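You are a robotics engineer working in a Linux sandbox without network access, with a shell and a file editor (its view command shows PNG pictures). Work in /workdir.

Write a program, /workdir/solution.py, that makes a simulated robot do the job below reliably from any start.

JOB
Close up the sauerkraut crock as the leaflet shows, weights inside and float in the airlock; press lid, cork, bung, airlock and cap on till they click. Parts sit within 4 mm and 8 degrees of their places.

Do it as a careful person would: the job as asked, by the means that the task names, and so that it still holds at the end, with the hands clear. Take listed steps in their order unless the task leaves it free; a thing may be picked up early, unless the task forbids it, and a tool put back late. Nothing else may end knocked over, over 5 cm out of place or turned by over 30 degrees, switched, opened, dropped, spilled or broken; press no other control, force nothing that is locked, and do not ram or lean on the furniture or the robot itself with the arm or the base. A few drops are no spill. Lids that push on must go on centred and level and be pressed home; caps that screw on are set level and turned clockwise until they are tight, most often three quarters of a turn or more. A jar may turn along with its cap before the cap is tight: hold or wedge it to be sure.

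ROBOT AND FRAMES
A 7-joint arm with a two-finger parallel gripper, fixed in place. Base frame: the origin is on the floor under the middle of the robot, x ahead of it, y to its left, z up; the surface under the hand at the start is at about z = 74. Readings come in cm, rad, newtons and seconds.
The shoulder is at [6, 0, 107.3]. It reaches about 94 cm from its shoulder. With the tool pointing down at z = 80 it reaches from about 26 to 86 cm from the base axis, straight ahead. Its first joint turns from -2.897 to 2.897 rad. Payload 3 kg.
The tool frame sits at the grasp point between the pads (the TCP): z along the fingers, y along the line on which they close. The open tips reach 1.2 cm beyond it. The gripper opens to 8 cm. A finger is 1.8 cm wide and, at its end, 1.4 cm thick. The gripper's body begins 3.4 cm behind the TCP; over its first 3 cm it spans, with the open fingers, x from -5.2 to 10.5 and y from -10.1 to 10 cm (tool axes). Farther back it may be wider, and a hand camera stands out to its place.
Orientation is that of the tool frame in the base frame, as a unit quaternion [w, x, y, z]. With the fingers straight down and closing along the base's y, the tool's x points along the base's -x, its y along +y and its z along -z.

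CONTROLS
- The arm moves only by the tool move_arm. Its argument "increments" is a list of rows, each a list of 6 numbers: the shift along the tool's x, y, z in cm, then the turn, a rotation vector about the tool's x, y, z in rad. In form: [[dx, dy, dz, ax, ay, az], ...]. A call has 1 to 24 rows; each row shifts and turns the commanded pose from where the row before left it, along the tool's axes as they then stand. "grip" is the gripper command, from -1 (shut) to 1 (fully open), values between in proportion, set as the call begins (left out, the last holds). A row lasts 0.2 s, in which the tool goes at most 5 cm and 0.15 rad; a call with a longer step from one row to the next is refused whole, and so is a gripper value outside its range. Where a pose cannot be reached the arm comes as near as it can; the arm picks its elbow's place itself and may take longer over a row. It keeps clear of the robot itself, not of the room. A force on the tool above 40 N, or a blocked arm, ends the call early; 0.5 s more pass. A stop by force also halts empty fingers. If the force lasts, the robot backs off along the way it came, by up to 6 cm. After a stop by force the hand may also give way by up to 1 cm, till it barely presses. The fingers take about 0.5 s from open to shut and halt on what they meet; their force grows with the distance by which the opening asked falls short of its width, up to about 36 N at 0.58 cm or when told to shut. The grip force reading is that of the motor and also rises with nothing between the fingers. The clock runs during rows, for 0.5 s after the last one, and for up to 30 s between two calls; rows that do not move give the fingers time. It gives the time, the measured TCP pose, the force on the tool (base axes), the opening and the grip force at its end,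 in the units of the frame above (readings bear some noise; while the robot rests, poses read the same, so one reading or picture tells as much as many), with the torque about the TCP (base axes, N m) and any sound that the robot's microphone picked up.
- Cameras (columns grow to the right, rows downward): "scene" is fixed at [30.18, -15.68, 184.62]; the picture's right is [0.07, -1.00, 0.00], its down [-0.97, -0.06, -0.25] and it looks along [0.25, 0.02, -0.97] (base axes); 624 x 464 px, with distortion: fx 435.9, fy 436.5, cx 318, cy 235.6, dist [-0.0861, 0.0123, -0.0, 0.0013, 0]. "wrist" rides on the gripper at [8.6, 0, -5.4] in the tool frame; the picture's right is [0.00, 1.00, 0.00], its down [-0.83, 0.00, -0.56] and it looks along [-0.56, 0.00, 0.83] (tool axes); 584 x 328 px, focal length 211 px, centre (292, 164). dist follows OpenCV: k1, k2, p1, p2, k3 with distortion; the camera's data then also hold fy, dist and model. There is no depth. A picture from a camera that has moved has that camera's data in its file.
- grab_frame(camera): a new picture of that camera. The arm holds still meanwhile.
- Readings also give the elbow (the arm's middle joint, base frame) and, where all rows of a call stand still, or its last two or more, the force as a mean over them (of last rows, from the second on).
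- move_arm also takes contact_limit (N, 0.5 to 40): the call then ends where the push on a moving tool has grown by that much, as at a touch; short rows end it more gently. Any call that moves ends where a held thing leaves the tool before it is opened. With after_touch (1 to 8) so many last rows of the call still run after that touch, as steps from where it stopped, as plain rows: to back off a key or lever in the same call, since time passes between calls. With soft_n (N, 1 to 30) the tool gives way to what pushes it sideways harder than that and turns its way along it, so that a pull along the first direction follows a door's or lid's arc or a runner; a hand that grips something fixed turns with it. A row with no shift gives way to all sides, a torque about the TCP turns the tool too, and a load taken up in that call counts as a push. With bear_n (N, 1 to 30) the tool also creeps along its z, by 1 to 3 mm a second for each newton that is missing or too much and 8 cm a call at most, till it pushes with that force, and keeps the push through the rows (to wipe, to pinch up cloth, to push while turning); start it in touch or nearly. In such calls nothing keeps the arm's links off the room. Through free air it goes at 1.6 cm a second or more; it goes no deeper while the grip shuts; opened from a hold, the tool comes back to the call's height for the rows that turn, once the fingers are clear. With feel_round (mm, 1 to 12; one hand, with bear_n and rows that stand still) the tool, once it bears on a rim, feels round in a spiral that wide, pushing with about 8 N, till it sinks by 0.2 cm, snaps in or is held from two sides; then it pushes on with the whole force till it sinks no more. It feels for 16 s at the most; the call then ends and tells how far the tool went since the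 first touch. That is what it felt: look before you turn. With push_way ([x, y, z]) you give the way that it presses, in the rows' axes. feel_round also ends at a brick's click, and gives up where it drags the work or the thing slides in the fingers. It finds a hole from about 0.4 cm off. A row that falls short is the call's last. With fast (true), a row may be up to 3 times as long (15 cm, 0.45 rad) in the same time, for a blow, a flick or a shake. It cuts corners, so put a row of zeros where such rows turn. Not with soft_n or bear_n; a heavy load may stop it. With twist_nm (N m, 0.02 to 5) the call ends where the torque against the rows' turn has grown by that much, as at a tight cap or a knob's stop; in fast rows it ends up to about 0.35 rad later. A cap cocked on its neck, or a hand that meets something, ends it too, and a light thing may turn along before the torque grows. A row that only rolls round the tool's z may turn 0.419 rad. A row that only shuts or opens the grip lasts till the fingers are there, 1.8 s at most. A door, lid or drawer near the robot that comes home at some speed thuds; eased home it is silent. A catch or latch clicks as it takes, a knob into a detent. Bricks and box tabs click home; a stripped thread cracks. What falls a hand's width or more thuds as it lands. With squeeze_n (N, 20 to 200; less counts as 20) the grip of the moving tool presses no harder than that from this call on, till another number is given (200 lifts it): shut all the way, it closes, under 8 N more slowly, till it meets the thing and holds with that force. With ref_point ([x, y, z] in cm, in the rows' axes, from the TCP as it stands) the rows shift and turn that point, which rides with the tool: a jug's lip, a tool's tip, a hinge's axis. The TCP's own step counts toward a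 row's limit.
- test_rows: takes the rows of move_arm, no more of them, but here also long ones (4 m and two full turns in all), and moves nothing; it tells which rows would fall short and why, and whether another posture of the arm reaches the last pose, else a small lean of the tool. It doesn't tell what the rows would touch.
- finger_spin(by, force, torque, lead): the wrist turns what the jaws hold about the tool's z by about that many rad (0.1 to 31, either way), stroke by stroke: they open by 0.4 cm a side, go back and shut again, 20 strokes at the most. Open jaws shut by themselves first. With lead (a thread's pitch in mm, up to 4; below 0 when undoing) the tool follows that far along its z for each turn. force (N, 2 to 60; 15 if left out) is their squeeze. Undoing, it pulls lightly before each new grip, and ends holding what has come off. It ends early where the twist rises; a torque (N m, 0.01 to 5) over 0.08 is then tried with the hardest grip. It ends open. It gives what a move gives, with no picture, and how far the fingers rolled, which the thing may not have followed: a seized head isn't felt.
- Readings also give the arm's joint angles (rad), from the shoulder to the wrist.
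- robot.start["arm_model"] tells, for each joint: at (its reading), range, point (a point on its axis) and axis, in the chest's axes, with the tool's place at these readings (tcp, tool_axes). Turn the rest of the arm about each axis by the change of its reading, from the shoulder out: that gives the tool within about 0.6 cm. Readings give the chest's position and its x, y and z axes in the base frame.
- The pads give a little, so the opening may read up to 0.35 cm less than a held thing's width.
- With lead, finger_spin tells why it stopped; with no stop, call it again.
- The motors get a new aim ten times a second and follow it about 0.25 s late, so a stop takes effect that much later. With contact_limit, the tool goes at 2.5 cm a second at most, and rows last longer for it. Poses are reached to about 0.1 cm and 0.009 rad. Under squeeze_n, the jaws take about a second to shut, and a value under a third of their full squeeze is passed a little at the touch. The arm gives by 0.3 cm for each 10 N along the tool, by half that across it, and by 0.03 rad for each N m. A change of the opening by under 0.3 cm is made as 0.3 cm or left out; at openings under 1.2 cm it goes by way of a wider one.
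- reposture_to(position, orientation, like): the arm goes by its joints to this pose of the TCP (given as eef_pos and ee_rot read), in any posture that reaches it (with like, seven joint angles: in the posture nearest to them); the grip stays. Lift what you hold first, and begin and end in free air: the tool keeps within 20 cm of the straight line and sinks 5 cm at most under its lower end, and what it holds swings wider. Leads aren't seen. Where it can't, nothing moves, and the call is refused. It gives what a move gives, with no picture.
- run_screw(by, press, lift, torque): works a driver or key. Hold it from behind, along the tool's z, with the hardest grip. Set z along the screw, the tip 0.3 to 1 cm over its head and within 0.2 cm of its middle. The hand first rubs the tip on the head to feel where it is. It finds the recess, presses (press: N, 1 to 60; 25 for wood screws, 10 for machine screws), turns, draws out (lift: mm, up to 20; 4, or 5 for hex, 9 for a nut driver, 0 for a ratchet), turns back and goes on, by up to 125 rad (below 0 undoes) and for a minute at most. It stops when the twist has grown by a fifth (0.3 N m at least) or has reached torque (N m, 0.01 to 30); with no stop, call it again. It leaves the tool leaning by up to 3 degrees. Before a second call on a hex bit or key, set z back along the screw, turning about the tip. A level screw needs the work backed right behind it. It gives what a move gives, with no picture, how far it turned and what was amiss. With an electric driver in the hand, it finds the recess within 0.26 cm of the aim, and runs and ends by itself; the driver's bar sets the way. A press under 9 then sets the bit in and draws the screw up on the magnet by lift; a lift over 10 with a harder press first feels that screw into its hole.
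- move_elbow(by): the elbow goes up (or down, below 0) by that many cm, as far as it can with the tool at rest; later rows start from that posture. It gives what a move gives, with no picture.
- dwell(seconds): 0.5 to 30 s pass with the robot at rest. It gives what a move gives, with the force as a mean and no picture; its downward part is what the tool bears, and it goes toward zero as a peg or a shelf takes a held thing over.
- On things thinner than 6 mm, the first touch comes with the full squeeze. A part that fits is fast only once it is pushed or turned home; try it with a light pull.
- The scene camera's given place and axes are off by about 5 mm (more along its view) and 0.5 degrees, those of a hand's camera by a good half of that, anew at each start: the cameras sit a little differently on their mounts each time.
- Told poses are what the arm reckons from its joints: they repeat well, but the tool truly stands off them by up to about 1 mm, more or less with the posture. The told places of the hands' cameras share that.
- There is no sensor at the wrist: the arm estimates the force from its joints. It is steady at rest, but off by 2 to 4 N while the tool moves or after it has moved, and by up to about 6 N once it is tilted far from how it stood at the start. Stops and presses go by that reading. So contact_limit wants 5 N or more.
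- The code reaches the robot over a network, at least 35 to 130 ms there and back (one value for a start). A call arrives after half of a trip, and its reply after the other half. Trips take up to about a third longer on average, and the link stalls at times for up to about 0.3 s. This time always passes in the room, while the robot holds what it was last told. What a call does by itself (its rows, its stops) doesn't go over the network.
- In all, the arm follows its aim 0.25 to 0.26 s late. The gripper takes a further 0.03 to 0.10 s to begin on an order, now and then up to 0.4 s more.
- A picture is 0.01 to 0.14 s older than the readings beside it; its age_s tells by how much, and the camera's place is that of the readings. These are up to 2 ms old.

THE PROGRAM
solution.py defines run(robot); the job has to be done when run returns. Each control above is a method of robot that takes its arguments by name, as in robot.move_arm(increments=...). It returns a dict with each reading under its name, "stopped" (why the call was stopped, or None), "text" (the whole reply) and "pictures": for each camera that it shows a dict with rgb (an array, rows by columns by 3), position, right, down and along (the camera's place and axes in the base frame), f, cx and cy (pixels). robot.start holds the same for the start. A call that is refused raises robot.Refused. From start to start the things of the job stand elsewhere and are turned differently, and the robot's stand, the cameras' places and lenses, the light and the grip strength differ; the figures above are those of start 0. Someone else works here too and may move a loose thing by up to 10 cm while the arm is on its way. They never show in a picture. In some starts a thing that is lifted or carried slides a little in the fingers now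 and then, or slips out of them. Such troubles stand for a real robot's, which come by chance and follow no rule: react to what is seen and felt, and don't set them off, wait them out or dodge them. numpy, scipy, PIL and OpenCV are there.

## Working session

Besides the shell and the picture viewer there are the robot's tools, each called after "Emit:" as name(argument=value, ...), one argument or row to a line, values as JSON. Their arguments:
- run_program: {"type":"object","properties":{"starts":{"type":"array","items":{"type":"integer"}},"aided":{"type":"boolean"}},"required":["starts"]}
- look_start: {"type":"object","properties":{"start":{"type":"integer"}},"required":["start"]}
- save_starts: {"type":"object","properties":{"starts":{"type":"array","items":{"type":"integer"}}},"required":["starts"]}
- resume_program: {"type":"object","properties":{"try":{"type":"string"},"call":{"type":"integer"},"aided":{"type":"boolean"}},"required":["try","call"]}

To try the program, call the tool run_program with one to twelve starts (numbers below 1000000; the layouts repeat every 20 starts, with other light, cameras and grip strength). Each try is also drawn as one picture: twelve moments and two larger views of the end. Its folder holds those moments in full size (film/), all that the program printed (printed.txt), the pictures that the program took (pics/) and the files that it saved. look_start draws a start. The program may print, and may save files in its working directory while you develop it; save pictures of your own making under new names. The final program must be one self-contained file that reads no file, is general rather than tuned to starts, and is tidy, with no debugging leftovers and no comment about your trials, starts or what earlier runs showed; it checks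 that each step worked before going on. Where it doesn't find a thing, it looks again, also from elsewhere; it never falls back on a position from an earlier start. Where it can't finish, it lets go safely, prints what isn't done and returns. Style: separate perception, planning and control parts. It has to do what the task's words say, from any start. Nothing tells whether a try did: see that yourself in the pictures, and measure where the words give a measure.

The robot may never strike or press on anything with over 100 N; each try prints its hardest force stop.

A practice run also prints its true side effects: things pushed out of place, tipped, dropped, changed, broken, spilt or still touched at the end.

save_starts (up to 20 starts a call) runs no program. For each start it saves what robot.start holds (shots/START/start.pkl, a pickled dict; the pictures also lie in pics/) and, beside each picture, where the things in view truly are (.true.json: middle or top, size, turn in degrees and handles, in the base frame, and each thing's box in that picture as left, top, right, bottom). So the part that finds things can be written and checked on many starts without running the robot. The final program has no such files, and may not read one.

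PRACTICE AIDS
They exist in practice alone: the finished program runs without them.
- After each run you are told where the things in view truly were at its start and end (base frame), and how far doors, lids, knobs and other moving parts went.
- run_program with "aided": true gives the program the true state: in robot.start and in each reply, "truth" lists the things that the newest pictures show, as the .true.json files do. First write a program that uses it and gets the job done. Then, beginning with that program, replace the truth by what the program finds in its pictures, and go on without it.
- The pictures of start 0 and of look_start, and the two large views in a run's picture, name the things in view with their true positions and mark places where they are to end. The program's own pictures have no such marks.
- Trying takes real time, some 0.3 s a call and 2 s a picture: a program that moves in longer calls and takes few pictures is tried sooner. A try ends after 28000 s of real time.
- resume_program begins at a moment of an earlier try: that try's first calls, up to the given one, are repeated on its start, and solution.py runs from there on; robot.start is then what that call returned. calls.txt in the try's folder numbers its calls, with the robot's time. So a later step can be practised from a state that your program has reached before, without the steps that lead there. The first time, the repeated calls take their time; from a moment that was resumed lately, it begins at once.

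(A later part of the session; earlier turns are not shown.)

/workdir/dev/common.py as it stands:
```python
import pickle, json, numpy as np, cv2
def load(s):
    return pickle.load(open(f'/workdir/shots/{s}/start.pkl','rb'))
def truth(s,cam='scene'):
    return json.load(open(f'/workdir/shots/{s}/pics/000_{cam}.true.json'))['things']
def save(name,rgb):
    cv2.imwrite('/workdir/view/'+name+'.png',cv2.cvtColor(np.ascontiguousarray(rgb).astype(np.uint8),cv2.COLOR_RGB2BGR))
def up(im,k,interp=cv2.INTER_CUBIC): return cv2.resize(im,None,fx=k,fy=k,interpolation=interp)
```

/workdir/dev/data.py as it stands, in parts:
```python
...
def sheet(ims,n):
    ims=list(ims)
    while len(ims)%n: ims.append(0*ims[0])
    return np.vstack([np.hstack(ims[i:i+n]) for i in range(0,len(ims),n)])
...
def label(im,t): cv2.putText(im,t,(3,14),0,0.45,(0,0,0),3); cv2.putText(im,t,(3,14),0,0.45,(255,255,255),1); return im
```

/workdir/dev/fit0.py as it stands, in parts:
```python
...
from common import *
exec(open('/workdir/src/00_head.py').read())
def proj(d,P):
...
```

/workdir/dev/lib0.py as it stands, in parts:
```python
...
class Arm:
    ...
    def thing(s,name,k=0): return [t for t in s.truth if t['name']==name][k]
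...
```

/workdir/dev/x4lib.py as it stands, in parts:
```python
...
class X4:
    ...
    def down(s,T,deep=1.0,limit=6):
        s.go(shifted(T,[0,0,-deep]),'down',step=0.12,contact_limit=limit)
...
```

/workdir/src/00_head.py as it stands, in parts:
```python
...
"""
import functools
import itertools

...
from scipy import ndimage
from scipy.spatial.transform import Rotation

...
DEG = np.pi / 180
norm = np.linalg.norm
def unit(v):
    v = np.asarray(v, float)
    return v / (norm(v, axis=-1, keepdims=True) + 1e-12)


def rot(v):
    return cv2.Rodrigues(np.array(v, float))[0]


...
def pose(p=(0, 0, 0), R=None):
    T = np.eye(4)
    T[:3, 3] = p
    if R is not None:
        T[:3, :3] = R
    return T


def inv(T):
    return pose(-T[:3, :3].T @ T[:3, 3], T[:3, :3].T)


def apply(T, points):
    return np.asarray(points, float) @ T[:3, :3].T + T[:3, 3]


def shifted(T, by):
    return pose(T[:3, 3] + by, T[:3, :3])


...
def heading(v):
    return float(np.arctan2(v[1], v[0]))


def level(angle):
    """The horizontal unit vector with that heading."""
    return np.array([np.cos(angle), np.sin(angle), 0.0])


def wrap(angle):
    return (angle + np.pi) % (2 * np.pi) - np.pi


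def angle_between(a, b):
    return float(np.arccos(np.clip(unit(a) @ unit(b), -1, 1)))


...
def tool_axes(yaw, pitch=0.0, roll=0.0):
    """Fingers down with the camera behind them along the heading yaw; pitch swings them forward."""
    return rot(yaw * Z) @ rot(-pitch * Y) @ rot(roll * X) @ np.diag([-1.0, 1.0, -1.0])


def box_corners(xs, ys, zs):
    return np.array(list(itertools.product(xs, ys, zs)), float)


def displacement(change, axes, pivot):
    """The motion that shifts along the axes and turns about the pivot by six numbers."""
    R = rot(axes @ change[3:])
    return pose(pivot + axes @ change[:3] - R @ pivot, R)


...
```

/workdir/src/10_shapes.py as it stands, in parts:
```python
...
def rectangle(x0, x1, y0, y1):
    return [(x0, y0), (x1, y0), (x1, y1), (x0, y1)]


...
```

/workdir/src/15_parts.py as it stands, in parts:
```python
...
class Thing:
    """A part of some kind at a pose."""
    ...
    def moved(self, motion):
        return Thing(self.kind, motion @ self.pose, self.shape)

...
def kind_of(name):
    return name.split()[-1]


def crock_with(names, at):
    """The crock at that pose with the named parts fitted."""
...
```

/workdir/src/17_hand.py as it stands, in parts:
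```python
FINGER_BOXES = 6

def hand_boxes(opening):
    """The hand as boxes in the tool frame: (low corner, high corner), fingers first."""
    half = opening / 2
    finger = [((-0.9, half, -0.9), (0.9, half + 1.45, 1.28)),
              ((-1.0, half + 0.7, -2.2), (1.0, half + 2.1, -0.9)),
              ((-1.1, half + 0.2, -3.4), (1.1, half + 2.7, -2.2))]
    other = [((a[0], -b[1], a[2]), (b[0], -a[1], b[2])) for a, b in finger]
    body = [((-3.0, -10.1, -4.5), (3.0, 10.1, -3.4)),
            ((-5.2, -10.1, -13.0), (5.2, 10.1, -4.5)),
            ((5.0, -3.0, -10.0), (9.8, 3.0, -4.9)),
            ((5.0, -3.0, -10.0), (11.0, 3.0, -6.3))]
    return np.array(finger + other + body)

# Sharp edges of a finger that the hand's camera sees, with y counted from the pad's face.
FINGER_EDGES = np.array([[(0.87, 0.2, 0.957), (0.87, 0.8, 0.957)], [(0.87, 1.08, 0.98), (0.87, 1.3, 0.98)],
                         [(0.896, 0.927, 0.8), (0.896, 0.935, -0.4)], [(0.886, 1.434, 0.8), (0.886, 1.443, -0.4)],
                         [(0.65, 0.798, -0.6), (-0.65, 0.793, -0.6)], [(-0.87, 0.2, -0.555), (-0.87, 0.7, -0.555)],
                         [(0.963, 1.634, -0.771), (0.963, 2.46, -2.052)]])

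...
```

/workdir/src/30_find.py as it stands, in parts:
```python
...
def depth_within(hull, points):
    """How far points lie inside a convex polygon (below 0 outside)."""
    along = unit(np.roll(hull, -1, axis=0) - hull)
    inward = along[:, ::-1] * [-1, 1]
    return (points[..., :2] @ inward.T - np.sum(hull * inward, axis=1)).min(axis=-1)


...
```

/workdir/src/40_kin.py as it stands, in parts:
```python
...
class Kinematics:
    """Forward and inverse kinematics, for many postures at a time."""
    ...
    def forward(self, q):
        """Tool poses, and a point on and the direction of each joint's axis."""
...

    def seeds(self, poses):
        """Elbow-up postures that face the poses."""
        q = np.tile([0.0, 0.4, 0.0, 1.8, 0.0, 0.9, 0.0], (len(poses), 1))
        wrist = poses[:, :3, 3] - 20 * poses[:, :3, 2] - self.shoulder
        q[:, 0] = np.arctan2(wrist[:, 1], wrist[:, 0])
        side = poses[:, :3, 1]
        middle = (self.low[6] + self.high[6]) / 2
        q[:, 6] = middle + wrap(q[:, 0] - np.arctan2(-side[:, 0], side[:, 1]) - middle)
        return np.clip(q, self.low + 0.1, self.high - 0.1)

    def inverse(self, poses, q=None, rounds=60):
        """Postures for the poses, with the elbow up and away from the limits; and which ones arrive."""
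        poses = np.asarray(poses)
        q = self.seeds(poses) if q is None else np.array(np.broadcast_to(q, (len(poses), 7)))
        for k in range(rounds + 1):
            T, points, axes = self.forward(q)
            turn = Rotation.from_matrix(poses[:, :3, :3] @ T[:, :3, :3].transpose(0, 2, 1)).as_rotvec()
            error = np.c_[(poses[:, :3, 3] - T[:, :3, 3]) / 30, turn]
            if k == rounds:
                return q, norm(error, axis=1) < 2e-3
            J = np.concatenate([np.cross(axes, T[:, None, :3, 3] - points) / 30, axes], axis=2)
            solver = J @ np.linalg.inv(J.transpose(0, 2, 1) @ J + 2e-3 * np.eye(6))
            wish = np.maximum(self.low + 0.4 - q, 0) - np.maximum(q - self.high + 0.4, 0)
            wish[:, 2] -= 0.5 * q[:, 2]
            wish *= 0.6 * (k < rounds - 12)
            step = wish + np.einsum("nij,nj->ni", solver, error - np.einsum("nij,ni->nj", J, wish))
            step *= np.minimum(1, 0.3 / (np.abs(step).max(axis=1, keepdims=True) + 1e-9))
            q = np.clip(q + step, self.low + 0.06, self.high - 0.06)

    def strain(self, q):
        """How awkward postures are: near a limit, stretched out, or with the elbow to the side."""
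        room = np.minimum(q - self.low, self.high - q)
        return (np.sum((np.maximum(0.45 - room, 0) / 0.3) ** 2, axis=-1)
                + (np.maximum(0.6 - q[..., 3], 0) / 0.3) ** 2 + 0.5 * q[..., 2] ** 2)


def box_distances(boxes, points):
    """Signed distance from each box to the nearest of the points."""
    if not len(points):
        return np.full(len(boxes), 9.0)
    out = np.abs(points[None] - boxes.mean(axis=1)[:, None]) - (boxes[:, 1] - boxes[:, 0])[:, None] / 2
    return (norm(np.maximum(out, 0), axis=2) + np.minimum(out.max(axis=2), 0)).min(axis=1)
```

```bash
cd /workdir/src; python - <<'E'
s=open('40_kin.py').read()
a=s.index('    def seeds'); b=s.index('    def strain')
s=s[:a]+'''    def seeds(self, poses):
        """Rough elbow-up postures for the poses."""
        wrist = poses[:, :3, 3] - 21 * poses[:, :3, 2] - self.shoulder
        q, out = np.zeros((len(poses), 7)), norm(wrist[:, :2], axis=1)
        q[:, 0] = np.arctan2(wrist[:, 1], wrist[:, 0])
        q[:, 1], q[:, 3] = np.interp(out, (30, 78), (-0.3, 1.1)), np.interp(out, (30, 78), (2.7, 0.9))
        straight, _, axes = self.forward(q)
        frame = np.stack([np.cross(axes[:, 5], axes[:, 4]), axes[:, 5], axes[:, 4]], axis=2)
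        left = frame.transpose(0, 2, 1) @ poses[:, :3, :3] @ straight[:, :3, :3].transpose(0, 2, 1) @ frame
        q[:, 4] = np.arctan2(left[:, 1, 2], left[:, 0, 2] + 0.3)
        q[:, 5] = np.arccos(np.clip(left[:, 2, 2], -1, 1))
        middle = (self.low[6] + self.high[6]) / 2
        both = np.arctan2(left[:, 1, 0] - left[:, 0, 1], left[:, 0, 0] + left[:, 1, 1])
        q[:, 6] = middle + wrap(both - q[:, 4] - middle)
        return np.clip(q, self.low + 0.1, self.high - 0.1)

    def inverse(self, poses, q=None, rounds=36):
        """Postures for the poses, with the elbow up and away from the limits, and their strain, which is
        infinite for those that don't arrive."""
        poses = np.asarray(poses)
        q = self.seeds(poses) if q is None else np.array(np.broadcast_to(q, (len(poses), 7)))
        for k in range(rounds + 1):
            T, points, axes = self.forward(q)
            turn = Rotation.from_matrix(poses[:, :3, :3] @ T[:, :3, :3].transpose(0, 2, 1)).as_rotvec()
            error = np.c_[(poses[:, :3, 3] - T[:, :3, 3]) / 30, turn]
            if k == rounds:
                return q, np.where(norm(error, axis=1) < 2e-3, self.strain(q), np.inf)
            J = np.concatenate([np.cross(axes, T[:, None, :3, 3] - points) / 30, axes], axis=2)
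            solver = J @ np.linalg.inv(J.transpose(0, 2, 1) @ J + 2e-3 * np.eye(6))
            wish = np.maximum(self.low + 0.4 - q, 0) - np.maximum(q - self.high + 0.4, 0)
            wish[:, 2] -= 0.5 * q[:, 2]
            wish *= 0.6 * (k < rounds - 12)
            step = wish + np.einsum("nij,nj->ni", solver, error - np.einsum("nij,ni->nj", J, wish))
            step *= np.minimum(1, 0.3 / (np.abs(step).max(axis=1, keepdims=True) + 1e-9))
            q = np.clip(q + step, self.low + 0.06, self.high - 0.06)

'''+s[b:]
s=s[:s.index('def box_distances')]
s=s.replace('''(np.maximum(0.6 - q[..., 3], 0) / 0.3) ** 2 + 0.5 * q[..., 2] ** 2)''','''(np.maximum(0.95 - q[..., 3], 0) / 0.25) ** 2 + 0.5 * q[..., 2] ** 2
                + (np.maximum(0.35 - np.abs(q[..., 5]), 0) / 0.25) ** 2)''')
s=s.replace('near a limit, stretched out, or with the elbow to the side','near a limit, with a straight elbow or wrist, or the elbow aside')
open('40_kin.py','w').write(s)
s=open('00_head.py').read()
s=s.replace('import functools\n','import collections\nimport functools\n')
open('00_head.py','w').write(s)
s=open('17_hand.py').read()
s=s.replace('''    return np.array(finger + other + body)
''','''    return np.array(finger + other + body)


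def hand_corners(opening):
    return np.array([box_corners(*box.T) for box in hand_boxes(opening)])

''').replace('def hand_corners','@functools.lru_cache(maxsize=64)\ndef hand_corners').replace('def hand_boxes','@functools.lru_cache(maxsize=64)\ndef hand_boxes')
open('17_hand.py','w').write(s)
E
cat > 42_grasps.py <<'E'
# For each kind: its width between the pads, how far out from its axis they take it, and how high
# over its foot the fingertips end.
GRIPS = {"plate": (1.8, 0.0, 1.9), "weight": (1.2, 3.1, 1.72), "lid": (4.4, 0.0, 1.77), "cork": (2.0, 0.0, 1.2),
         "bung": (2.5, 0.0, 1.7), "airlock": (3.6, 0.0, 4.7), "float": (2.2, 0.0, 2.0), "cap": (4.3, 0.0, 0.14)}
SPINS = np.arange(-np.pi, np.pi, 15 * DEG)

# tool: the hand's pose; held: the part's pose in the shut hand; style: what grasps that are alike at
# the crock have in common, or None for one that only serves to move the part on the table.
Grasp = collections.namedtuple("Grasp", "tool held width opening cost style")


def tip_reach(R, opening, way):
    """How far the fingertips of a hand with the axes R reach from the TCP along that way."""
    return (hand_corners(opening)[[0, 3]] @ R.T @ way).max()


def grasp_at(thing, point, R, width, spare, cost, style):
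    """The grasp at a point and with axes in the thing's frame, drawn back across the closing line till
    the fingertips clear the table; None if the pads would then hold too little."""
    tool, opening = thing.pose @ pose(point, R), min(width + spare, 8.0)
    back = unit(Z - tool[:3, 1] * tool[2, 1])
    rise = max(TABLE + 0.12 + tip_reach(tool[:3, :3], opening, -Z) - tool[2, 3], 0) / back[2]
    if tip_reach(tool[:3, :3], opening, -back) - rise < 0.5:
        return None
    tool = shifted(tool, rise * back)
    return Grasp(tool, inv(tool) @ thing.pose, width, opening, cost, style)


def upright_grasps(thing):
    width, out, tip = GRIPS[thing.kind]
    spins = {"weight": SPINS[::6], "lid": SPINS[np.abs(np.sin(SPINS)) < 0.6]}.get(thing.kind, SPINS)
    for spin, pitch in itertools.product(spins, np.array([-50, -38, -25, -12, 0, 12, 24, 34]) * DEG):
        R = tool_axes(spin, pitch)
        point, cost = (0, out, tip + tip_reach(R, width, -Z)), (pitch / 0.4) ** 2
        if thing.kind == "weight" and abs(np.sin(spin)) < 0.5:
            yield grasp_at(thing, np.add(point, (0, 0.2, 0)), R, 3.2, 2.0, cost + 1, None)
        else:
            yield grasp_at(thing, point, R, width, 2.0, cost, (pitch, spin * (thing.kind not in ROUND)))


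def lying_grasps(thing):
    """Fingers that point toward the foot can fit the part at once. Jaws that close askew turn it."""
    width, _, tip = GRIPS[thing.kind]
    leans, rolls, skews = np.array([50, 60, 90, 110, 128]) * DEG, (0, -0.27, 0.27), (0, -0.45, 0.45)
    for lean, flip, roll, skew in itertools.product(leans, (0, np.pi), rolls, skews):
        R, fits = rot(roll * Z) @ tool_axes(0, lean) @ rot(flip * Z), lean < 1.2
        point = (tip + tip_reach(R, 0.0, -Z) if fits else 0.62 * thing.shape.height) * Z
        turned = thing.moved(displacement(np.r_[0, 0, 0, skew * Z], np.eye(3), apply(thing.pose, point)))
        cost = 4 * abs(roll) + 6 * abs(skew) + 0.3 * abs(lean - np.pi / 2)
        yield grasp_at(turned, point, R, width, 3.2 if skew else 1.2 if roll else 2.0, cost,
                       (lean, flip) if fits and not skew else None)
    if thing.shape.height < 5:
        for side, pitch in itertools.product((-1, 1), np.array([-50, -30, 0, 20, 34]) * DEG):
            R = thing.pose[:3, :3].T @ tool_axes(heading(thing.pose[:3, 2]) + side * np.pi / 2, pitch)
            yield grasp_at(thing, thing.shape.middle, R, thing.shape.height, 2.0, 1 + (pitch / 0.6) ** 2, None)


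def grasps(thing):
    return [grasp for grasp in (lying_grasps if thing.lies else upright_grasps)(thing) if grasp]


E
cat > 45_plan.py <<'E'
def box_distances(boxes, points):
    """Signed distance from each box to the nearest of the points."""
    if not len(points):
        return np.full(len(boxes), 9.0)
    out = np.abs(points[None] - boxes.mean(axis=1)[:, None]) - (boxes[:, 1] - boxes[:, 0])[:, None] / 2
    return (norm(np.maximum(out, 0), axis=2) + np.minimum(out.max(axis=2), 0)).min(axis=1)


class Room:
    """The free space round some things. Past the table's edge there may be a wall."""

    def __init__(self, things, table, shoulder):
        self.tree = cKDTree(np.vstack([np.zeros((1, 3))] + [thing.points for thing in things]))
        self.table, self.shoulder = table, shoulder

    def gaps(self, tool, opening):
        """The gaps from the fingers to the things, and from the hand's body to the things or the table."""
        near = self.tree.data[self.tree.query_ball_point(apply(tool, (1, 0, -5.5)), 18)]
        gaps = box_distances(hand_boxes(opening), apply(inv(tool), near))
        lowest = apply(tool, hand_corners(opening)[FINGER_BOXES:])[..., 2].min()
        return gaps[:FINGER_BOXES].min(), min(gaps[FINGER_BOXES:].min(), lowest - TABLE)

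    def arm_gap(self, tool, joints):
        """The gap from the forearm and the wrist to the things, the table and what lies past its edge."""
        line = np.vstack([np.linspace(joints[3], joints[4], 8), np.linspace(joints[6], apply(tool, -15 * Z), 3)])
        gap = min(self.tree.query(line, distance_upper_bound=20)[0].min(), line[:, 2].min() - TABLE) - 6.5
        outer = np.vstack([line[7:], apply(tool, box_corners([0], (-6, 6), [-8])), apply(tool, [(6, 0, -7)])])
        inside = np.maximum(depth_within(self.table, outer), 52 - norm((outer - self.shoulder)[:, :2], axis=1))
        return min(gap, inside.min() - 2.0)

    def load_gap(self, tool, load):
        return np.inf if load is None else self.tree.query(apply(tool, load.points[::5]))[0].min()

    def transit_gap(self, tool, joints, opening, load):
        return min(*self.gaps(tool, opening), self.arm_gap(tool, joints), self.load_gap(tool, load))


def crowding(gap, least, ample):
    """The cost of a gap: none if it is ample, infinite under the least."""
    return np.inf if gap < least else 2.5 * (max(ample - gap, 0) / (ample - least)) ** 2


def travel(a, b):
    return 0.12 * np.abs(a - b).sum(axis=-1)


# The hand comes in at high in that posture and goes on by hover to goal.
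Way = collections.namedtuple("Way", "cost posture high hover goal")
Pick = collections.namedtuple("Pick", "cost grasp way")


class Planner:
    """Chooses grasps, ways and viewpoints for the scene as it is known."""

    def __init__(self, kinematics, scene):
        self.kin, self.scene = kinematics, scene

    def room(self, *without):
        return Room(self.scene.others(*without), self.scene.table, self.kin.shoulder)

    def drawn_in(self, tool, reach=74.0):
        """The pose shifted level toward the shoulder till its wrist is within that reach."""
        wrist = apply(tool, -21 * Z) - self.kin.shoulder
        out = norm(wrist[:2])
        return shifted(tool, -level(heading(wrist)) * max(out - np.sqrt(max(reach ** 2 - wrist[2] ** 2, 0)), 0))

    def raised(self, tool, load=None):
        """The pose lifted till the hand and its load would pass over the crock."""
        points = hand_corners(6.0).reshape(-1, 3)
        lowest = apply(tool, points if load is None else np.vstack([points, load.points]))[:, 2].min()
        return shifted(tool, max(self.scene.things["crock"].points[:, 2].max() + 3.5 - lowest, 2.0) * Z)

    def ways(self, goals, hovers, loads, openings, room):
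        """For each goal the way there; its cost is infinite where it is blocked or out of reach."""
        highs = [self.drawn_in(self.raised(hover, load)) for hover, load in zip(hovers, loads)]
        costs, q = np.zeros(len(goals)), None
        for poses, share in ((goals, 1.0), (hovers, 0.5), (highs, 0.2)):
            q, strain = self.kin.inverse(poses, q)
            costs += share * strain
            joints = self.kin.forward(q)[1]
            for i in np.flatnonzero(np.isfinite(costs)):
                fingers, body = room.gaps(poses[i], openings[i])
                costs[i] += share * (crowding(fingers, 0.05, 0.3 if loads[i] else 1.2) + crowding(body, 0.5, 2.0)
                                     + crowding(room.arm_gap(poses[i], joints[i]), 0.0, 5.0))
        return [Way(*each) for each in zip(costs, q, highs, hovers, goals)]

    def picks(self, name, thing, posture):
        """The grasps that the hand can get to, the best first."""
        options = grasps(thing)
        goals = [grasp.tool for grasp in options]
        ways = self.ways(goals, [goal @ pose(-6 * Z) for goal in goals], [None] * len(goals),
                         [grasp.opening for grasp in options], self.room(name))
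        picks = [Pick(grasp.cost + way.cost + travel(way.posture, posture), grasp, way)
                 for grasp, way in zip(options, ways) if np.isfinite(way.cost)]
        return sorted(picks, key=lambda pick: pick.cost)

    def set_downs(self, name, load, places, opening):
        """The ways to bring a load, given in the hand's frame, to each of the places."""
        goals = [place @ inv(load.pose) for place in places]
        return self.ways(goals, [shifted(goal, 4 * Z) for goal in goals], [load] * len(goals),
                         [opening] * len(goals), self.room(name))

    def fitting(self, name, load, width, posture):
        """The best way to fit the load in the crock, and how far it is then turned on its seat."""
        crock = self.scene.things["crock"]
        spins = [0.0] if name == "second weight" else SPINS
        places = [self.scene.release_pose(name, spin) for spin in spins]
        ways = self.set_downs(name, load, places, width + 0.8)
        costs = np.array([way.cost + travel(way.posture, posture) for way in ways])
        if name == "first weight":
            opposite = [shifted(way.goal, 2 * (crock.middle - way.goal[:3, 3]) * [1, 1, 0]) for way in ways]
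            costs += self.kin.inverse(opposite)[1]
        if name == "lid":
            costs += [1.5 * max(place[:3, 0] @ unit(crock.middle - self.kin.shoulder) + 0.3, 0) for place in places]
        best = costs.argmin()
        return ways[best]._replace(cost=costs[best]), spins[best]

    def direct_pick(self, name, picks):
        """The pick from which the part is best fitted at once, with the cost of both; or None."""
        best, tried = None, set()
        for pick in picks:
            if pick.grasp.style is None or pick.grasp.style in tried or (best and pick.cost >= best.cost):
                continue
            tried.add(pick.grasp.style)
            load = Thing(kind_of(name), pick.grasp.held)
            cost = pick.cost + self.fitting(name, load, pick.grasp.width, pick.way.posture)[0].cost
            if cost < (best.cost if best else np.inf):
                best = pick._replace(cost=cost)
        return best
E
sed -i 's/^from scipy.spatial.transform import Rotation/from scipy.spatial import cKDTree\nfrom scipy.spatial.transform import Rotation/' 00_head.py
cat > 35_scene.py <<'E'


class Scene:
    """What is known of the table and the things on it."""

    def __init__(self):
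        self.things, self.fitted = {}, []
        self.table = self.hue = None

    def others(self, *names):
        return [thing for name, thing in self.things.items() if name not in names]

    def seat(self, name, spin=0.0):
        return self.things["crock"].pose @ SEATS[name] @ pose(R=rot(spin * Z))

    def release_pose(self, name, spin):
        """The part's seat; but the float is let go at the airlock's rim, which the fingers can't pass."""
        return shifted(self.seat(name, spin), (2.1 if name == "float" else 0.0) * Z)

    def note_fitted(self, name, spin):
        self.fitted.append(name)
        self.things.pop(name, None)
        turn = pose(R=rot(spin * (name in SETS_HEADING) * Z))
        self.things["crock"] = crock_with(self.fitted, self.things["crock"].pose @ turn)

E
cd ../dev; cat > plan0.py <<'E'
from data import *
cv2.setNumThreads(1)
GT=pickle.load(open('gt.pkl','rb'))
def scene_of(s):
    sc=Scene(); sc.table,lp=pickle.load(open(f'table{s}.pkl','rb')); sc.things['leaflet']=Thing('leaflet',lp); w=iter(['first weight','second weight'])
    for k,T in GT[s][1]: sc.things[next(w) if k=='weight' else k]=Thing(k,T)
    S=pickle.load(open(f'/workdir/shots/{s}/start.pkl','rb'))
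    return sc,Kinematics(S),np.array(S['joint angles'])
if __name__=='__main__':
  for s in map(int,sys.argv[1:]):
    sc,K,q=scene_of(s); P=Planner(K,sc); t0=time.time(); line=''
    for name in SEATS:
        th=sc.things[name]; picks=P.picks(name,th,q); d=P.direct_pick(name,picks); spin=0
        r=norm((th.middle-K.shoulder)[:2])
        if d:
            way,spin=P.fitting(name,Thing(kind_of(name),d.grasp.held),d.grasp.width,d.way.posture); q=way.posture
            line+=f' {name[:3]}:{d.cost:.1f}({np.degrees(d.grasp.style[0]):.0f}{"f" if th.lies and d.grasp.style[1] else ""})'
        else: line+=f' {name[:3]}:'+(f'STAGE[{picks[0].cost:.1f},r{r:.0f}]' if picks else f'NONE[r{r:.0f}]')
        sc.note_fitted(name,spin)
    print(s,round(time.time()-t0),'r%.0f'%norm((sc.things['crock'].middle-K.shoulder)[:2]),line,flush=True)
E
export OMP_NUM_THREADS=1 OPENBLAS_NUM_THREADS=1; python plan0.py 0 1 2 3 4 5 6 7 8 9 > /tmp/a.txt 2>&1 & python plan0.py 10 11 12 13 14 15 16 17 18 19 > /tmp/b.txt 2>&1; wait; cat /tmp/a.txt /tmp/b.txt
```

```text
0 14 r41  pla:2.2(0) fir:2.5(0) sec:3.3(0) lid:0.7(0) cor:3.3(60) bun:0.8(12) air:2.3(60f) flo:1.0(0) cap:0.6(-12)
1 11 r67  pla:1.9(0) fir:1.8(0) sec:2.6(0) lid:0.6(0) cor:STAGE[0.2,r69] bun:0.5(0) air:NONE[r88] flo:0.9(12) cap:2.0(-25)
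2 12 r51  pla:1.8(0) fir:2.2(0) sec:2.2(0) lid:0.3(0) cor:4.8(60) bun:0.8(0) air:STAGE[0.3,r66] flo:1.1(0) cap:0.6(12)
3 11 r59  pla:2.3(0) fir:1.9(0) sec:2.1(0) lid:0.3(0) cor:1.4(60) bun:2.2(-25) air:1.3(60) flo:1.2(-12) cap:1.0(-12)
4 12 r47  pla:2.0(0) fir:2.0(0) sec:2.4(0) lid:0.4(0) cor:STAGE[0.8,r63] bun:0.4(0) air:STAGE[0.9,r40] flo:1.3(0) cap:0.7(0)
5 12 r50  pla:1.7(0) fir:1.9(0) sec:1.9(0) lid:0.3(0) cor:1.5(60) bun:0.8(12) air:1.1(60) flo:0.9(0) cap:1.2(-12)
6 10 r63  pla:1.8(0) fir:STAGE[3.0,r85] sec:3.8(-12) lid:0.4(0) cor:STAGE[0.4,r72] bun:0.4(0) air:2.5(60) flo:1.8(12) cap:0.7(12)
7 15 r65  pla:2.2(0) fir:1.8(0) sec:1.9(0) lid:0.8(-12) cor:STAGE[0.5,r44] bun:0.5(0) air:0.6(12) flo:0.7(0) cap:3.6(12)
8 13 r66  pla:2.0(0) fir:1.9(0) sec:2.5(0) lid:0.3(0) cor:STAGE[0.3,r58] bun:1.7(12) air:1.6(60) flo:3.3(24) cap:1.3(-12)
9 12 r54  pla:1.9(0) fir:3.3(0) sec:2.3(0) lid:0.3(0) cor:3.0(60) bun:1.1(-12) air:3.0(60f) flo:NONE[r69] cap:0.8(0)
10 10 r61  pla:1.8(0) fir:1.8(0) sec:3.2(12) lid:0.8(-12) cor:STAGE[0.3,r54] bun:0.4(0) air:STAGE[6.2,r55] flo:0.9(-12) cap:0.6(0)
11 14 r62  pla:2.0(0) fir:3.1(0) sec:1.9(0) lid:0.6(0) cor:1.6(60) bun:1.1(-12) air:NONE[r87] flo:2.3(12) cap:0.4(0)
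12 12 r53  pla:1.7(0) fir:2.1(0) sec:2.7(0) lid:0.3(0) cor:1.3(60) bun:0.8(0) air:NONE[r62] flo:3.2(-12) cap:NONE[r88]
13 13 r59  pla:1.8(0) fir:1.9(0) sec:2.4(0) lid:0.8(-12) cor:4.3(60) bun:0.6(0) air:5.8(60) flo:0.8(12) cap:0.4(0)
14 13 r79  pla:2.5(0) fir:2.2(0) sec:2.7(0) lid:1.0(0) cor:2.2(60) bun:0.9(0) air:NONE[r83] flo:0.8(12) cap:1.8(12)
15 11 r65  pla:2.4(0) fir:1.7(0) sec:NONE[r82] lid:0.2(0) cor:1.7(60f) bun:0.5(0) air:NONE[r84] flo:0.9(-12) cap:0.3(0)
16 10 r60  pla:1.8(0) fir:1.9(0) sec:2.0(0) lid:0.4(0) cor:STAGE[1.3,r51] bun:0.4(0) air:4.9(60) flo:0.8(12) cap:0.9(12)
17 11 r54  pla:2.0(0) fir:3.2(12) sec:3.3(0) lid:0.6(0) cor:STAGE[0.7,r40] bun:0.6(0) air:STAGE[0.7,r73] flo:3.0(-12) cap:1.6(-12)
18 11 r59  pla:3.7(0) fir:2.0(0) sec:2.8(0) lid:0.5(0) cor:3.7(60) bun:0.5(0) air:2.5(60f) flo:0.7(-12) cap:1.2(12)
19 10 r63  pla:1.7(0) fir:2.7(0) sec:3.0(0) lid:0.9(12) cor:1.6(50) bun:1.3(12) air:NONE[r59] flo:0.9(12) cap:1.5(-12)
```

```bash
cd /workdir/dev; cat > plan1.py <<'E'
from plan0 import *
ims=[]
for s,name in [(1,'airlock'),(9,'float'),(11,'airlock'),(12,'airlock'),(12,'cap'),(14,'airlock'),(15,'second weight'),(15,'airlock'),(19,'airlock'),(10,'airlock'),(4,'airlock'),(6,'first weight')]:
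    sc,K,q=scene_of(s); P=Planner(K,sc)
    for n in SEATS:
        if n==name: break
        sc.note_fitted(n,0)
    th=sc.things[name]; room=P.room(name); G=grasps(th)
    q,st=K.inverse([g.tool for g in G]); gaps=np.array([room.gaps(g.tool,g.opening) for g in G]); J=K.forward(q)[1]
    ag=np.array([room.arm_gap(g.tool,j) for g,j in zip(G,J)])
    a=np.isfinite(st); b=(gaps[:,0]>.05)&(gaps[:,1]>.5); c=ag>0
    hq,hs=K.inverse([g.tool@pose(-6*Z) for g in G],q); 
    print(s,name,len(G),'ik',a.sum(),'hand',b.sum(),'ik&hand',(a&b).sum(),'&arm',(a&b&c).sum(),'&hover',(a&b&c&np.isfinite(hs)).sum(),'rel heading',round(np.degrees(wrap(heading(th.pose[:3,2 if th.lies else 1])-heading(th.middle-K.shoulder)))))
    im=np.full((300,300,3),255,np.uint8); R=rot(-heading(th.middle-K.shoulder)*Z)
    for n,t in sc.things.items():
        p=t.points; p=p[np.argsort(p[:,2])]; u=(p-th.middle)@R.T
        for (x,y,_),z in zip(u,p[:,2]-74): cv2.circle(im,(int(150-y*6),int(150-x*6)),2,(255,0,0) if n==name else (0,int(min(255,z*10)),int(max(0,255-z*10))),-1)
    ims.append(label(cv2.rectangle(im,(0,0),(299,299),(0,0,0)),f'{s} {name}'))
save('t',sheet(ims,4))
E
OMP_NUM_THREADS=1 python plan1.py
```

```text
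1 airlock 50 ik 0 hand 17 ik&hand 0 &arm 0 &hover 0 rel heading 66
9 float 192 ik 162 hand 1 ik&hand 1 &arm 1 &hover 0 rel heading -150
11 airlock 50 ik 0 hand 36 ik&hand 0 &arm 0 &hover 0 rel heading 75
12 airlock 50 ik 43 hand 0 ik&hand 0 &arm 0 &hover 0 rel heading 149
12 cap 192 ik 6 hand 168 ik&hand 6 &arm 0 &hover 0 rel heading 114
14 airlock 50 ik 20 hand 0 ik&hand 0 &arm 0 &hover 0 rel heading -21
15 second weight 32 ik 13 hand 3 ik&hand 0 &arm 0 &hover 0 rel heading -152
15 airlock 50 ik 10 hand 10 ik&hand 0 &arm 0 &hover 0 rel heading 48
19 airlock 50 ik 45 hand 0 ik&hand 0 &arm 0 &hover 0 rel heading -3
10 airlock 50 ik 48 hand 3 ik&hand 3 &arm 3 &hover 2 rel heading -89
4 airlock 50 ik 48 hand 15 ik&hand 15 &arm 15 &hover 14 rel heading -110
6 first weight 32 ik 9 hand 32 ik&hand 9 &arm 9 &hover 9 rel heading -46
```

View /workdir/view/t.png

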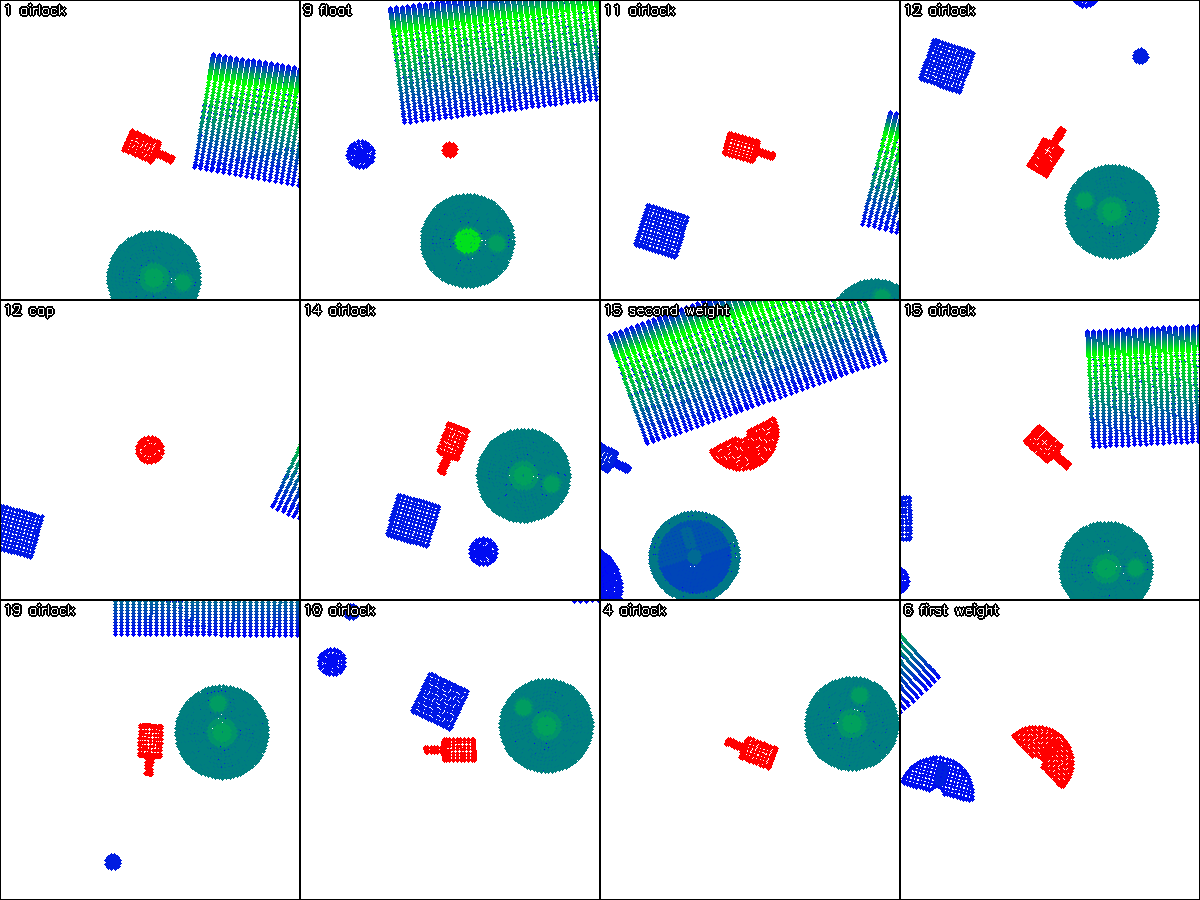

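```bash
cd /workdir/src; python - <<'E'
s=open('42_grasps.py').read()
a=s.index('def upright_grasps'); b=s.index('def grasps(')
s=s[:a]+'''def askew(thing, point, angle):
    """The thing as jaws leave it that close at that angle to it round a point of its frame."""
    return thing.moved(displacement(np.r_[0, 0, 0, angle * Z], np.eye(3), apply(thing.pose, point)))


def upright_grasps(thing):
    width, _, tip = GRIPS[thing.kind]
    spins = SPINS[np.abs(np.sin(SPINS)) < 0.6] if thing.kind == "lid" else SPINS
    for spin, pitch in itertools.product(spins, PITCHES):
        R = tool_axes(spin, pitch)
        yield grasp_at(thing, (tip + tip_reach(R, width, -Z)) * Z, R, width, 2.0, (pitch / 0.4) ** 2,
                       (pitch, spin * (thing.kind == "lid")))


def weight_grasps(thing):
    """Across the rib; along it or askew only to move the weight on the table."""
    width, out, tip = GRIPS["weight"]
    for spin, pitch, skew in itertools.product(SPINS[::6], PITCHES, (0, -0.2, 0.2, -0.4, 0.4)):
        R, across = tool_axes(spin, pitch), abs(np.sin(spin)) > 0.5
        point = (0, out if across else out + 0.2, tip + tip_reach(R, width, -Z))
        yield grasp_at(askew(thing, point, skew), point, R, width if across else 3.2, 2.0 + 2 * abs(skew),
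                       (pitch / 0.4) ** 2 + 8 * abs(skew) + (not across), (pitch, spin) if across and not skew else None)


def side_grasps(thing):
    """Across a lying part. Fingers that lean toward its foot can fit it at once."""
    width, _, tip = GRIPS[thing.kind]
    leans, rolls, skews = np.array([50, 60, 70, 90, 110, 128]) * DEG, (0, -0.27, 0.27), (0, -0.45, 0.45)
    for lean, flip, roll, skew in itertools.product(leans, (0, np.pi), rolls, skews):
        R, fits = rot(roll * Z) @ tool_axes(0, lean) @ rot(flip * Z), lean < 1.3
        point = (tip + tip_reach(R, 0.0, -Z) if fits else 0.62 * thing.shape.height) * Z
        yield grasp_at(askew(thing, point, skew), point, R, width, 3.2 if skew else 1.2 if roll else 2.0,
                       4 * abs(roll) + 8 * abs(skew) + 0.3 * abs(lean - np.pi / 2),
                       (lean, flip) if fits and not skew else None)


def end_grasps(thing):
    """End to end on a lying part; on the airlock the fingertips stop short of the stem."""
    low, short = (2.9, 1.9) if thing.kind == "airlock" else (0.0, 0.0)
    for side, pitch, skew in itertools.product((-1, 1), PITCHES, (0, -0.2, 0.2)):
        point = (low + thing.shape.height) / 2 * Z
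        turned = askew(thing, point, skew)
        R = turned.pose[:3, :3].T @ tool_axes(heading(turned.pose[:3, 2]) + side * np.pi / 2, pitch)
        yield grasp_at(turned, point - short * R[:, 2], R, thing.shape.height - low, 2.0,
                       2 + (pitch / 0.6) ** 2 + 8 * abs(skew), None)


def grasps(thing):
    if thing.lies:
        options = itertools.chain(side_grasps(thing), end_grasps(thing))
    else:
        options = weight_grasps(thing) if thing.kind == "weight" else upright_grasps(thing)
    return [grasp for grasp in options if grasp]


'''
s=s.replace('''SPINS = np.arange(-np.pi, np.pi, 15 * DEG)
''','''SPINS = np.arange(-np.pi, np.pi, 15 * DEG)
PITCHES = np.array([-50, -42, -34, -26, -18, -10, 0, 10, 18, 26, 33]) * DEG
''')
open('42_grasps.py','w').write(s)
s=open('45_plan.py').read()
a=s.index('    def picks'); b=s.index('    def set_downs')
s=s[:a]+'''    def picks(self, name, thing, posture):
        """The grasps that the hand can get to, the best first. It comes in along its fingers, where
        the camera shows the part, or else straight down."""
        options = grasps(thing)
        goals = [grasp.tool for grasp in options]
        for hovers in ([goal @ pose(-6 * Z) for goal in goals], [shifted(goal, 5 * Z) for goal in goals]):
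            ways = self.ways(goals, hovers, [None] * len(goals), [grasp.opening for grasp in options], self.room(name))
            picks = [Pick(grasp.cost + way.cost + travel(way.posture, posture), grasp, way)
                     for grasp, way in zip(options, ways) if np.isfinite(way.cost)]
            if picks:
                break
        return sorted(picks, key=lambda pick: pick.cost)

'''+s[b:]
open('45_plan.py','w').write(s)
E
cd ../dev; python - <<'E'
s=open('plan0.py').read()
s=s.replace("f'STAGE[{picks[0].cost:.1f},r{r:.0f}]'","f'STAGE[{picks[0].cost:.1f},g{picks[0].grasp.cost:.1f},w{picks[0].grasp.width:.1f},r{r:.0f}]'").replace("            line+=f' {name[:3]}:{d.cost","            if d.cost>3.4 or th.lies: line+=f' {name[:3]}:{d.cost")
open('plan0.py','w').write(s)
E
export OMP_NUM_THREADS=1 OPENBLAS_NUM_THREADS=1; python plan0.py 0 1 2 3 4 5 6 7 8 9 > /tmp/a.txt 2>&1 & python plan0.py 10 11 12 13 14 15 16 17 18 19 > /tmp/b.txt 2>&1; wait; cat /tmp/a.txt /tmp/b.txt
```

```text
0 19 r41  cor:2.2(70f) air:2.1(70f)
1 13 r67  cor:1.3(70f) air:NONE[r88]
2 14 r51  cor:3.9(70f) air:1.4(70f)
3 14 r59  cor:1.3(70) air:1.6(60)
4 14 r47  cor:STAGE[0.8,g0.0,w2.0,r63] air:STAGE[0.9,g0.2,w3.6,r40]
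5 15 r50  cor:1.5(60) air:1.1(60)
6 13 r63  fir:STAGE[2.9,g2.1,w1.2,r85] sec:4.1(-10) cor:5.4(70f) air:1.9(70f)
7 17 r65  cor:3.7(70f) cap:3.8(10)
8 16 r66  cor:3.3(70) air:1.6(60) flo:3.5(33)
9 16 r54  cor:1.7(70) air:1.8(70f) flo:7.6(-26)
10 12 r61  cor:3.9(70f) air:STAGE[6.6,g1.2,w3.6,r55]
11 18 r62  cor:1.6(60) air:STAGE[3.4,g3.0,w5.1,r87]
12 14 r53  cor:1.3(60) air:STAGE[3.5,g3.0,w5.1,r62] cap:NONE[r88]
13 14 r59  cor:4.3(60) air:4.9(70f)
14 16 r79  cor:2.0(70) air:NONE[r83]
15 12 r65  sec:6.8(10) cor:1.7(70f) air:STAGE[3.3,g2.6,w5.1,r84]
16 12 r60  cor:STAGE[2.3,g2.0,w2.7,r51] air:2.1(70f)
17 13 r54  cor:STAGE[0.7,g0.1,w2.0,r40] air:STAGE[0.7,g0.0,w3.6,r73]
18 14 r59  pla:3.7(-10) cor:1.9(70) air:0.9(70f)
19 12 r63  cor:1.6(50) air:STAGE[4.1,g3.5,w5.1,r59]
```

```bash
cd /workdir/dev; cat > plan1.py <<'E'
from plan0 import *
for s,name in [(1,'airlock'),(12,'cap'),(14,'airlock')]:
  for early in (0,1):
    sc,K,q=scene_of(s); P=Planner(K,sc)
    for n in SEATS:
        if n==name or early: break
        sc.note_fitted(n,0)
    th=sc.things[name]; room=P.room(name); G=grasps(th)
    q,st=K.inverse([g.tool for g in G]); gaps=np.array([room.gaps(g.tool,g.opening) for g in G]); J=K.forward(q)[1]
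    ag=np.array([room.arm_gap(g.tool,j) for g,j in zip(G,J)])
    a=np.isfinite(st); b=(gaps[:,0]>.05)&(gaps[:,1]>.5); c=ag>0
    hq,hs=K.inverse([g.tool@pose(-6*Z) for g in G],q); 
    print(s,name,th.middle,sc.things['crock'].middle,len(G),'ik',a.sum(),'hand',b.sum(),'ik&hand',(a&b).sum(),'&arm',(a&b&c).sum(),'&hover',(a&b&c&np.isfinite(hs)).sum(),'picks',len(P.picks(name,th,q[0])))
    if not early:
      I=np.flatnonzero(a); I=I[np.argsort(-np.minimum(gaps[I,0]+.45,gaps[I,1]))][:6]
      for i in I: g=G[i]; print('   w',g.width,'tilt',round(np.degrees(angle_between(g.tool[:3,2],-Z))),'camlow',g.tool[2,0]<0,'gaps',gaps[i],'arm',round(ag[i],1),'strain',round(st[i],1),round(hs[i],1),q[i])
E
OMP_NUM_THREADS=1 python plan1.py
```

```text
1 airlock [58.3 71.1 75.8] [46.201 53.534 88.72 ] 126 ik 9 hand 42 ik&hand 1 &arm 0 &hover 0 picks 0
   w 5.1 tilt 34 camlow False gaps [3.836 1.004] arm -4.8 strain 1.1 0.0 [ 0.964  1.422 -0.015  0.716 -0.285  0.44  -2.675]
   w 5.1 tilt 42 camlow False gaps [ 3.938 -0.006] arm -6.3 strain 0.5 0.8 [ 0.963  1.383 -0.058  0.848 -0.513  0.224 -2.431]
   w 5.1 tilt 33 camlow True gaps [ 3.825 -0.37 ] arm -4.4 strain 1.4 0.0 [ 0.965  1.437 -0.013  0.681 -0.262  0.476  0.443]
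   w 5.1 tilt 34 camlow False gaps [ 4.297 -0.375] arm -3.1 strain 3.7 0.0 [ 0.988  1.518 -0.026  0.516 -0.411  0.607 -2.392]
   w 5.1 tilt 50 camlow False gaps [ 4.063 -0.703] arm -6.0 strain 1.5 1.0 [ 0.983  1.405 -0.173  0.837 -0.839  0.086 -2.025]
   w 5.1 tilt 42 camlow False gaps [ 4.342 -1.103] arm -5.1 strain 0.8 0.0 [ 0.973  1.408 -0.03   0.753 -0.745  0.402 -2.078]
1 airlock [58.3 71.1 75.8] [46.201 53.534 79.92 ] 126 ik 9 hand 42 ik&hand 1 &arm 0 &hover 0 picks 0
12 cap [91.195 23.229 74.617] [58.259  7.179 92.467] 264 ik 7 hand 240 ik&hand 7 &arm 0 &hover 0 picks 0
   w 4.3 tilt 42 camlow False gaps [9.    1.538] arm -3.3 strain 3.5 0.1 [ 0.284  1.555 -0.043  0.546 -0.582  0.414 -2.276]
   w 4.3 tilt 42 camlow False gaps [9.    1.538] arm -3.8 strain 1.9 1.7 [ 0.269  1.504 -0.031  0.69  -0.229  0.225 -2.816]
   w 4.3 tilt 42 camlow False gaps [9.    1.538] arm -4.1 strain 2.4 1.8 [ 0.162  1.516  0.239  0.692 -0.083  0.23  -3.399]
   w 4.3 tilt 50 camlow False gaps [9.    0.541] arm -3.2 strain 3.7 0.0 [ 0.284  1.545 -0.027  0.572  1.061  0.367  1.868]
   w 4.3 tilt 50 camlow False gaps [9.    0.541] arm -5.3 strain 3.3 0.5 [ 0.284  1.537 -0.123  0.7   -0.344  0.043 -2.625]
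   w 4.3 tilt 50 camlow False gaps [9.    0.541] arm -3.7 strain 2.7 0.1 [ 0.264  1.536 -0.047  0.6   -0.962  0.303 -1.923]
12 cap [91.195 23.229 74.617] [58.259  7.179 79.967] 264 ik 7 hand 231 ik&hand 4 &arm 0 &hover 0 picks 0
14 airlock [85.1 23.5 75.8] [84.485 10.526 88.718] 126 ik 26 hand 20 ik&hand 0 &arm 0 &hover 0 picks 0
   w 3.6 tilt 38 camlow False gaps [ 0.762 -1.591] arm 2.3 strain 0.0 0.0 [ 0.344  1.272 -0.018  0.957 -0.868  0.635 -1.633]
   w 3.6 tilt 38 camlow True gaps [ 0.762 -1.726] arm 2.3 strain 0.0 0.0 [ 0.344  1.272 -0.018  0.957 -0.868  0.635  1.508]
   w 3.6 tilt 41 camlow False gaps [ 1.474 -2.08 ] arm 2.3 strain 0.0 0.0 [ 0.331  1.222 -0.027  1.045 -0.977  0.518 -2.05 ]
   w 3.6 tilt 41 camlow True gaps [ 1.474 -2.08 ] arm 2.3 strain 0.0 0.0 [ 0.331  1.222 -0.027  1.045 -0.977  0.518  1.091]
   w 3.6 tilt 25 camlow True gaps [ 1.547 -2.208] arm 1.9 strain 2.1 0.0 [ 0.354  1.419 -0.01   0.61  -0.462  0.94   0.619]
   w 3.6 tilt 25 camlow False gaps [ 1.547 -2.208] arm 1.9 strain 2.0 0.0 [ 0.354  1.418 -0.01   0.612 -0.462  0.939 -2.522]
14 airlock [85.1 23.5 75.8] [84.485 10.526 79.918] 126 ik 26 hand 20 ik&hand 0 &arm 0 &hover 0 picks 0
```

```bash
cd /workdir; ls runs/ | head -40; ls runs/008_start24 runs/008_start24/film; python - <<'E'
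import cv2,glob,numpy as np
F=sorted(glob.glob('/workdir/runs/008_start24/film/*'))
ims=[cv2.imread(f) for f in F]; print([i.shape for i in ims][:3])
cv2.imwrite('/workdir/view/t.png',np.vstack([np.hstack([cv2.resize(ims[i],None,fx=1,fy=1) for i in r]) for r in ((1,3),(6,9))]))
E
```

```text
002_start7
003_start0
004_start17
005_start4
006_start24
007_start24
008_start24
011_start0
011_start1
011_start2
011_start3
011_start4
011_start5
011_start6
011_start7
011_start8
011_start9
012_start10
012_start11
012_start12
012_start13
012_start14
012_start15
012_start16
012_start17
012_start18
012_start19
runs/008_start24:
calls.txt
film
film.png
log.pkl
pics
printed.txt
solution.py

runs/008_start24/film:
00_127s.png
01_141s.png
02_158s.png
03_179s.png
04_200s.png
05_223s.png
06_248s.png
07_276s.png
08_313s.png
09_348s.png
10_386s.png
11_427s.png
[(400, 640, 3), (400, 640, 3), (400, 640, 3)]
```

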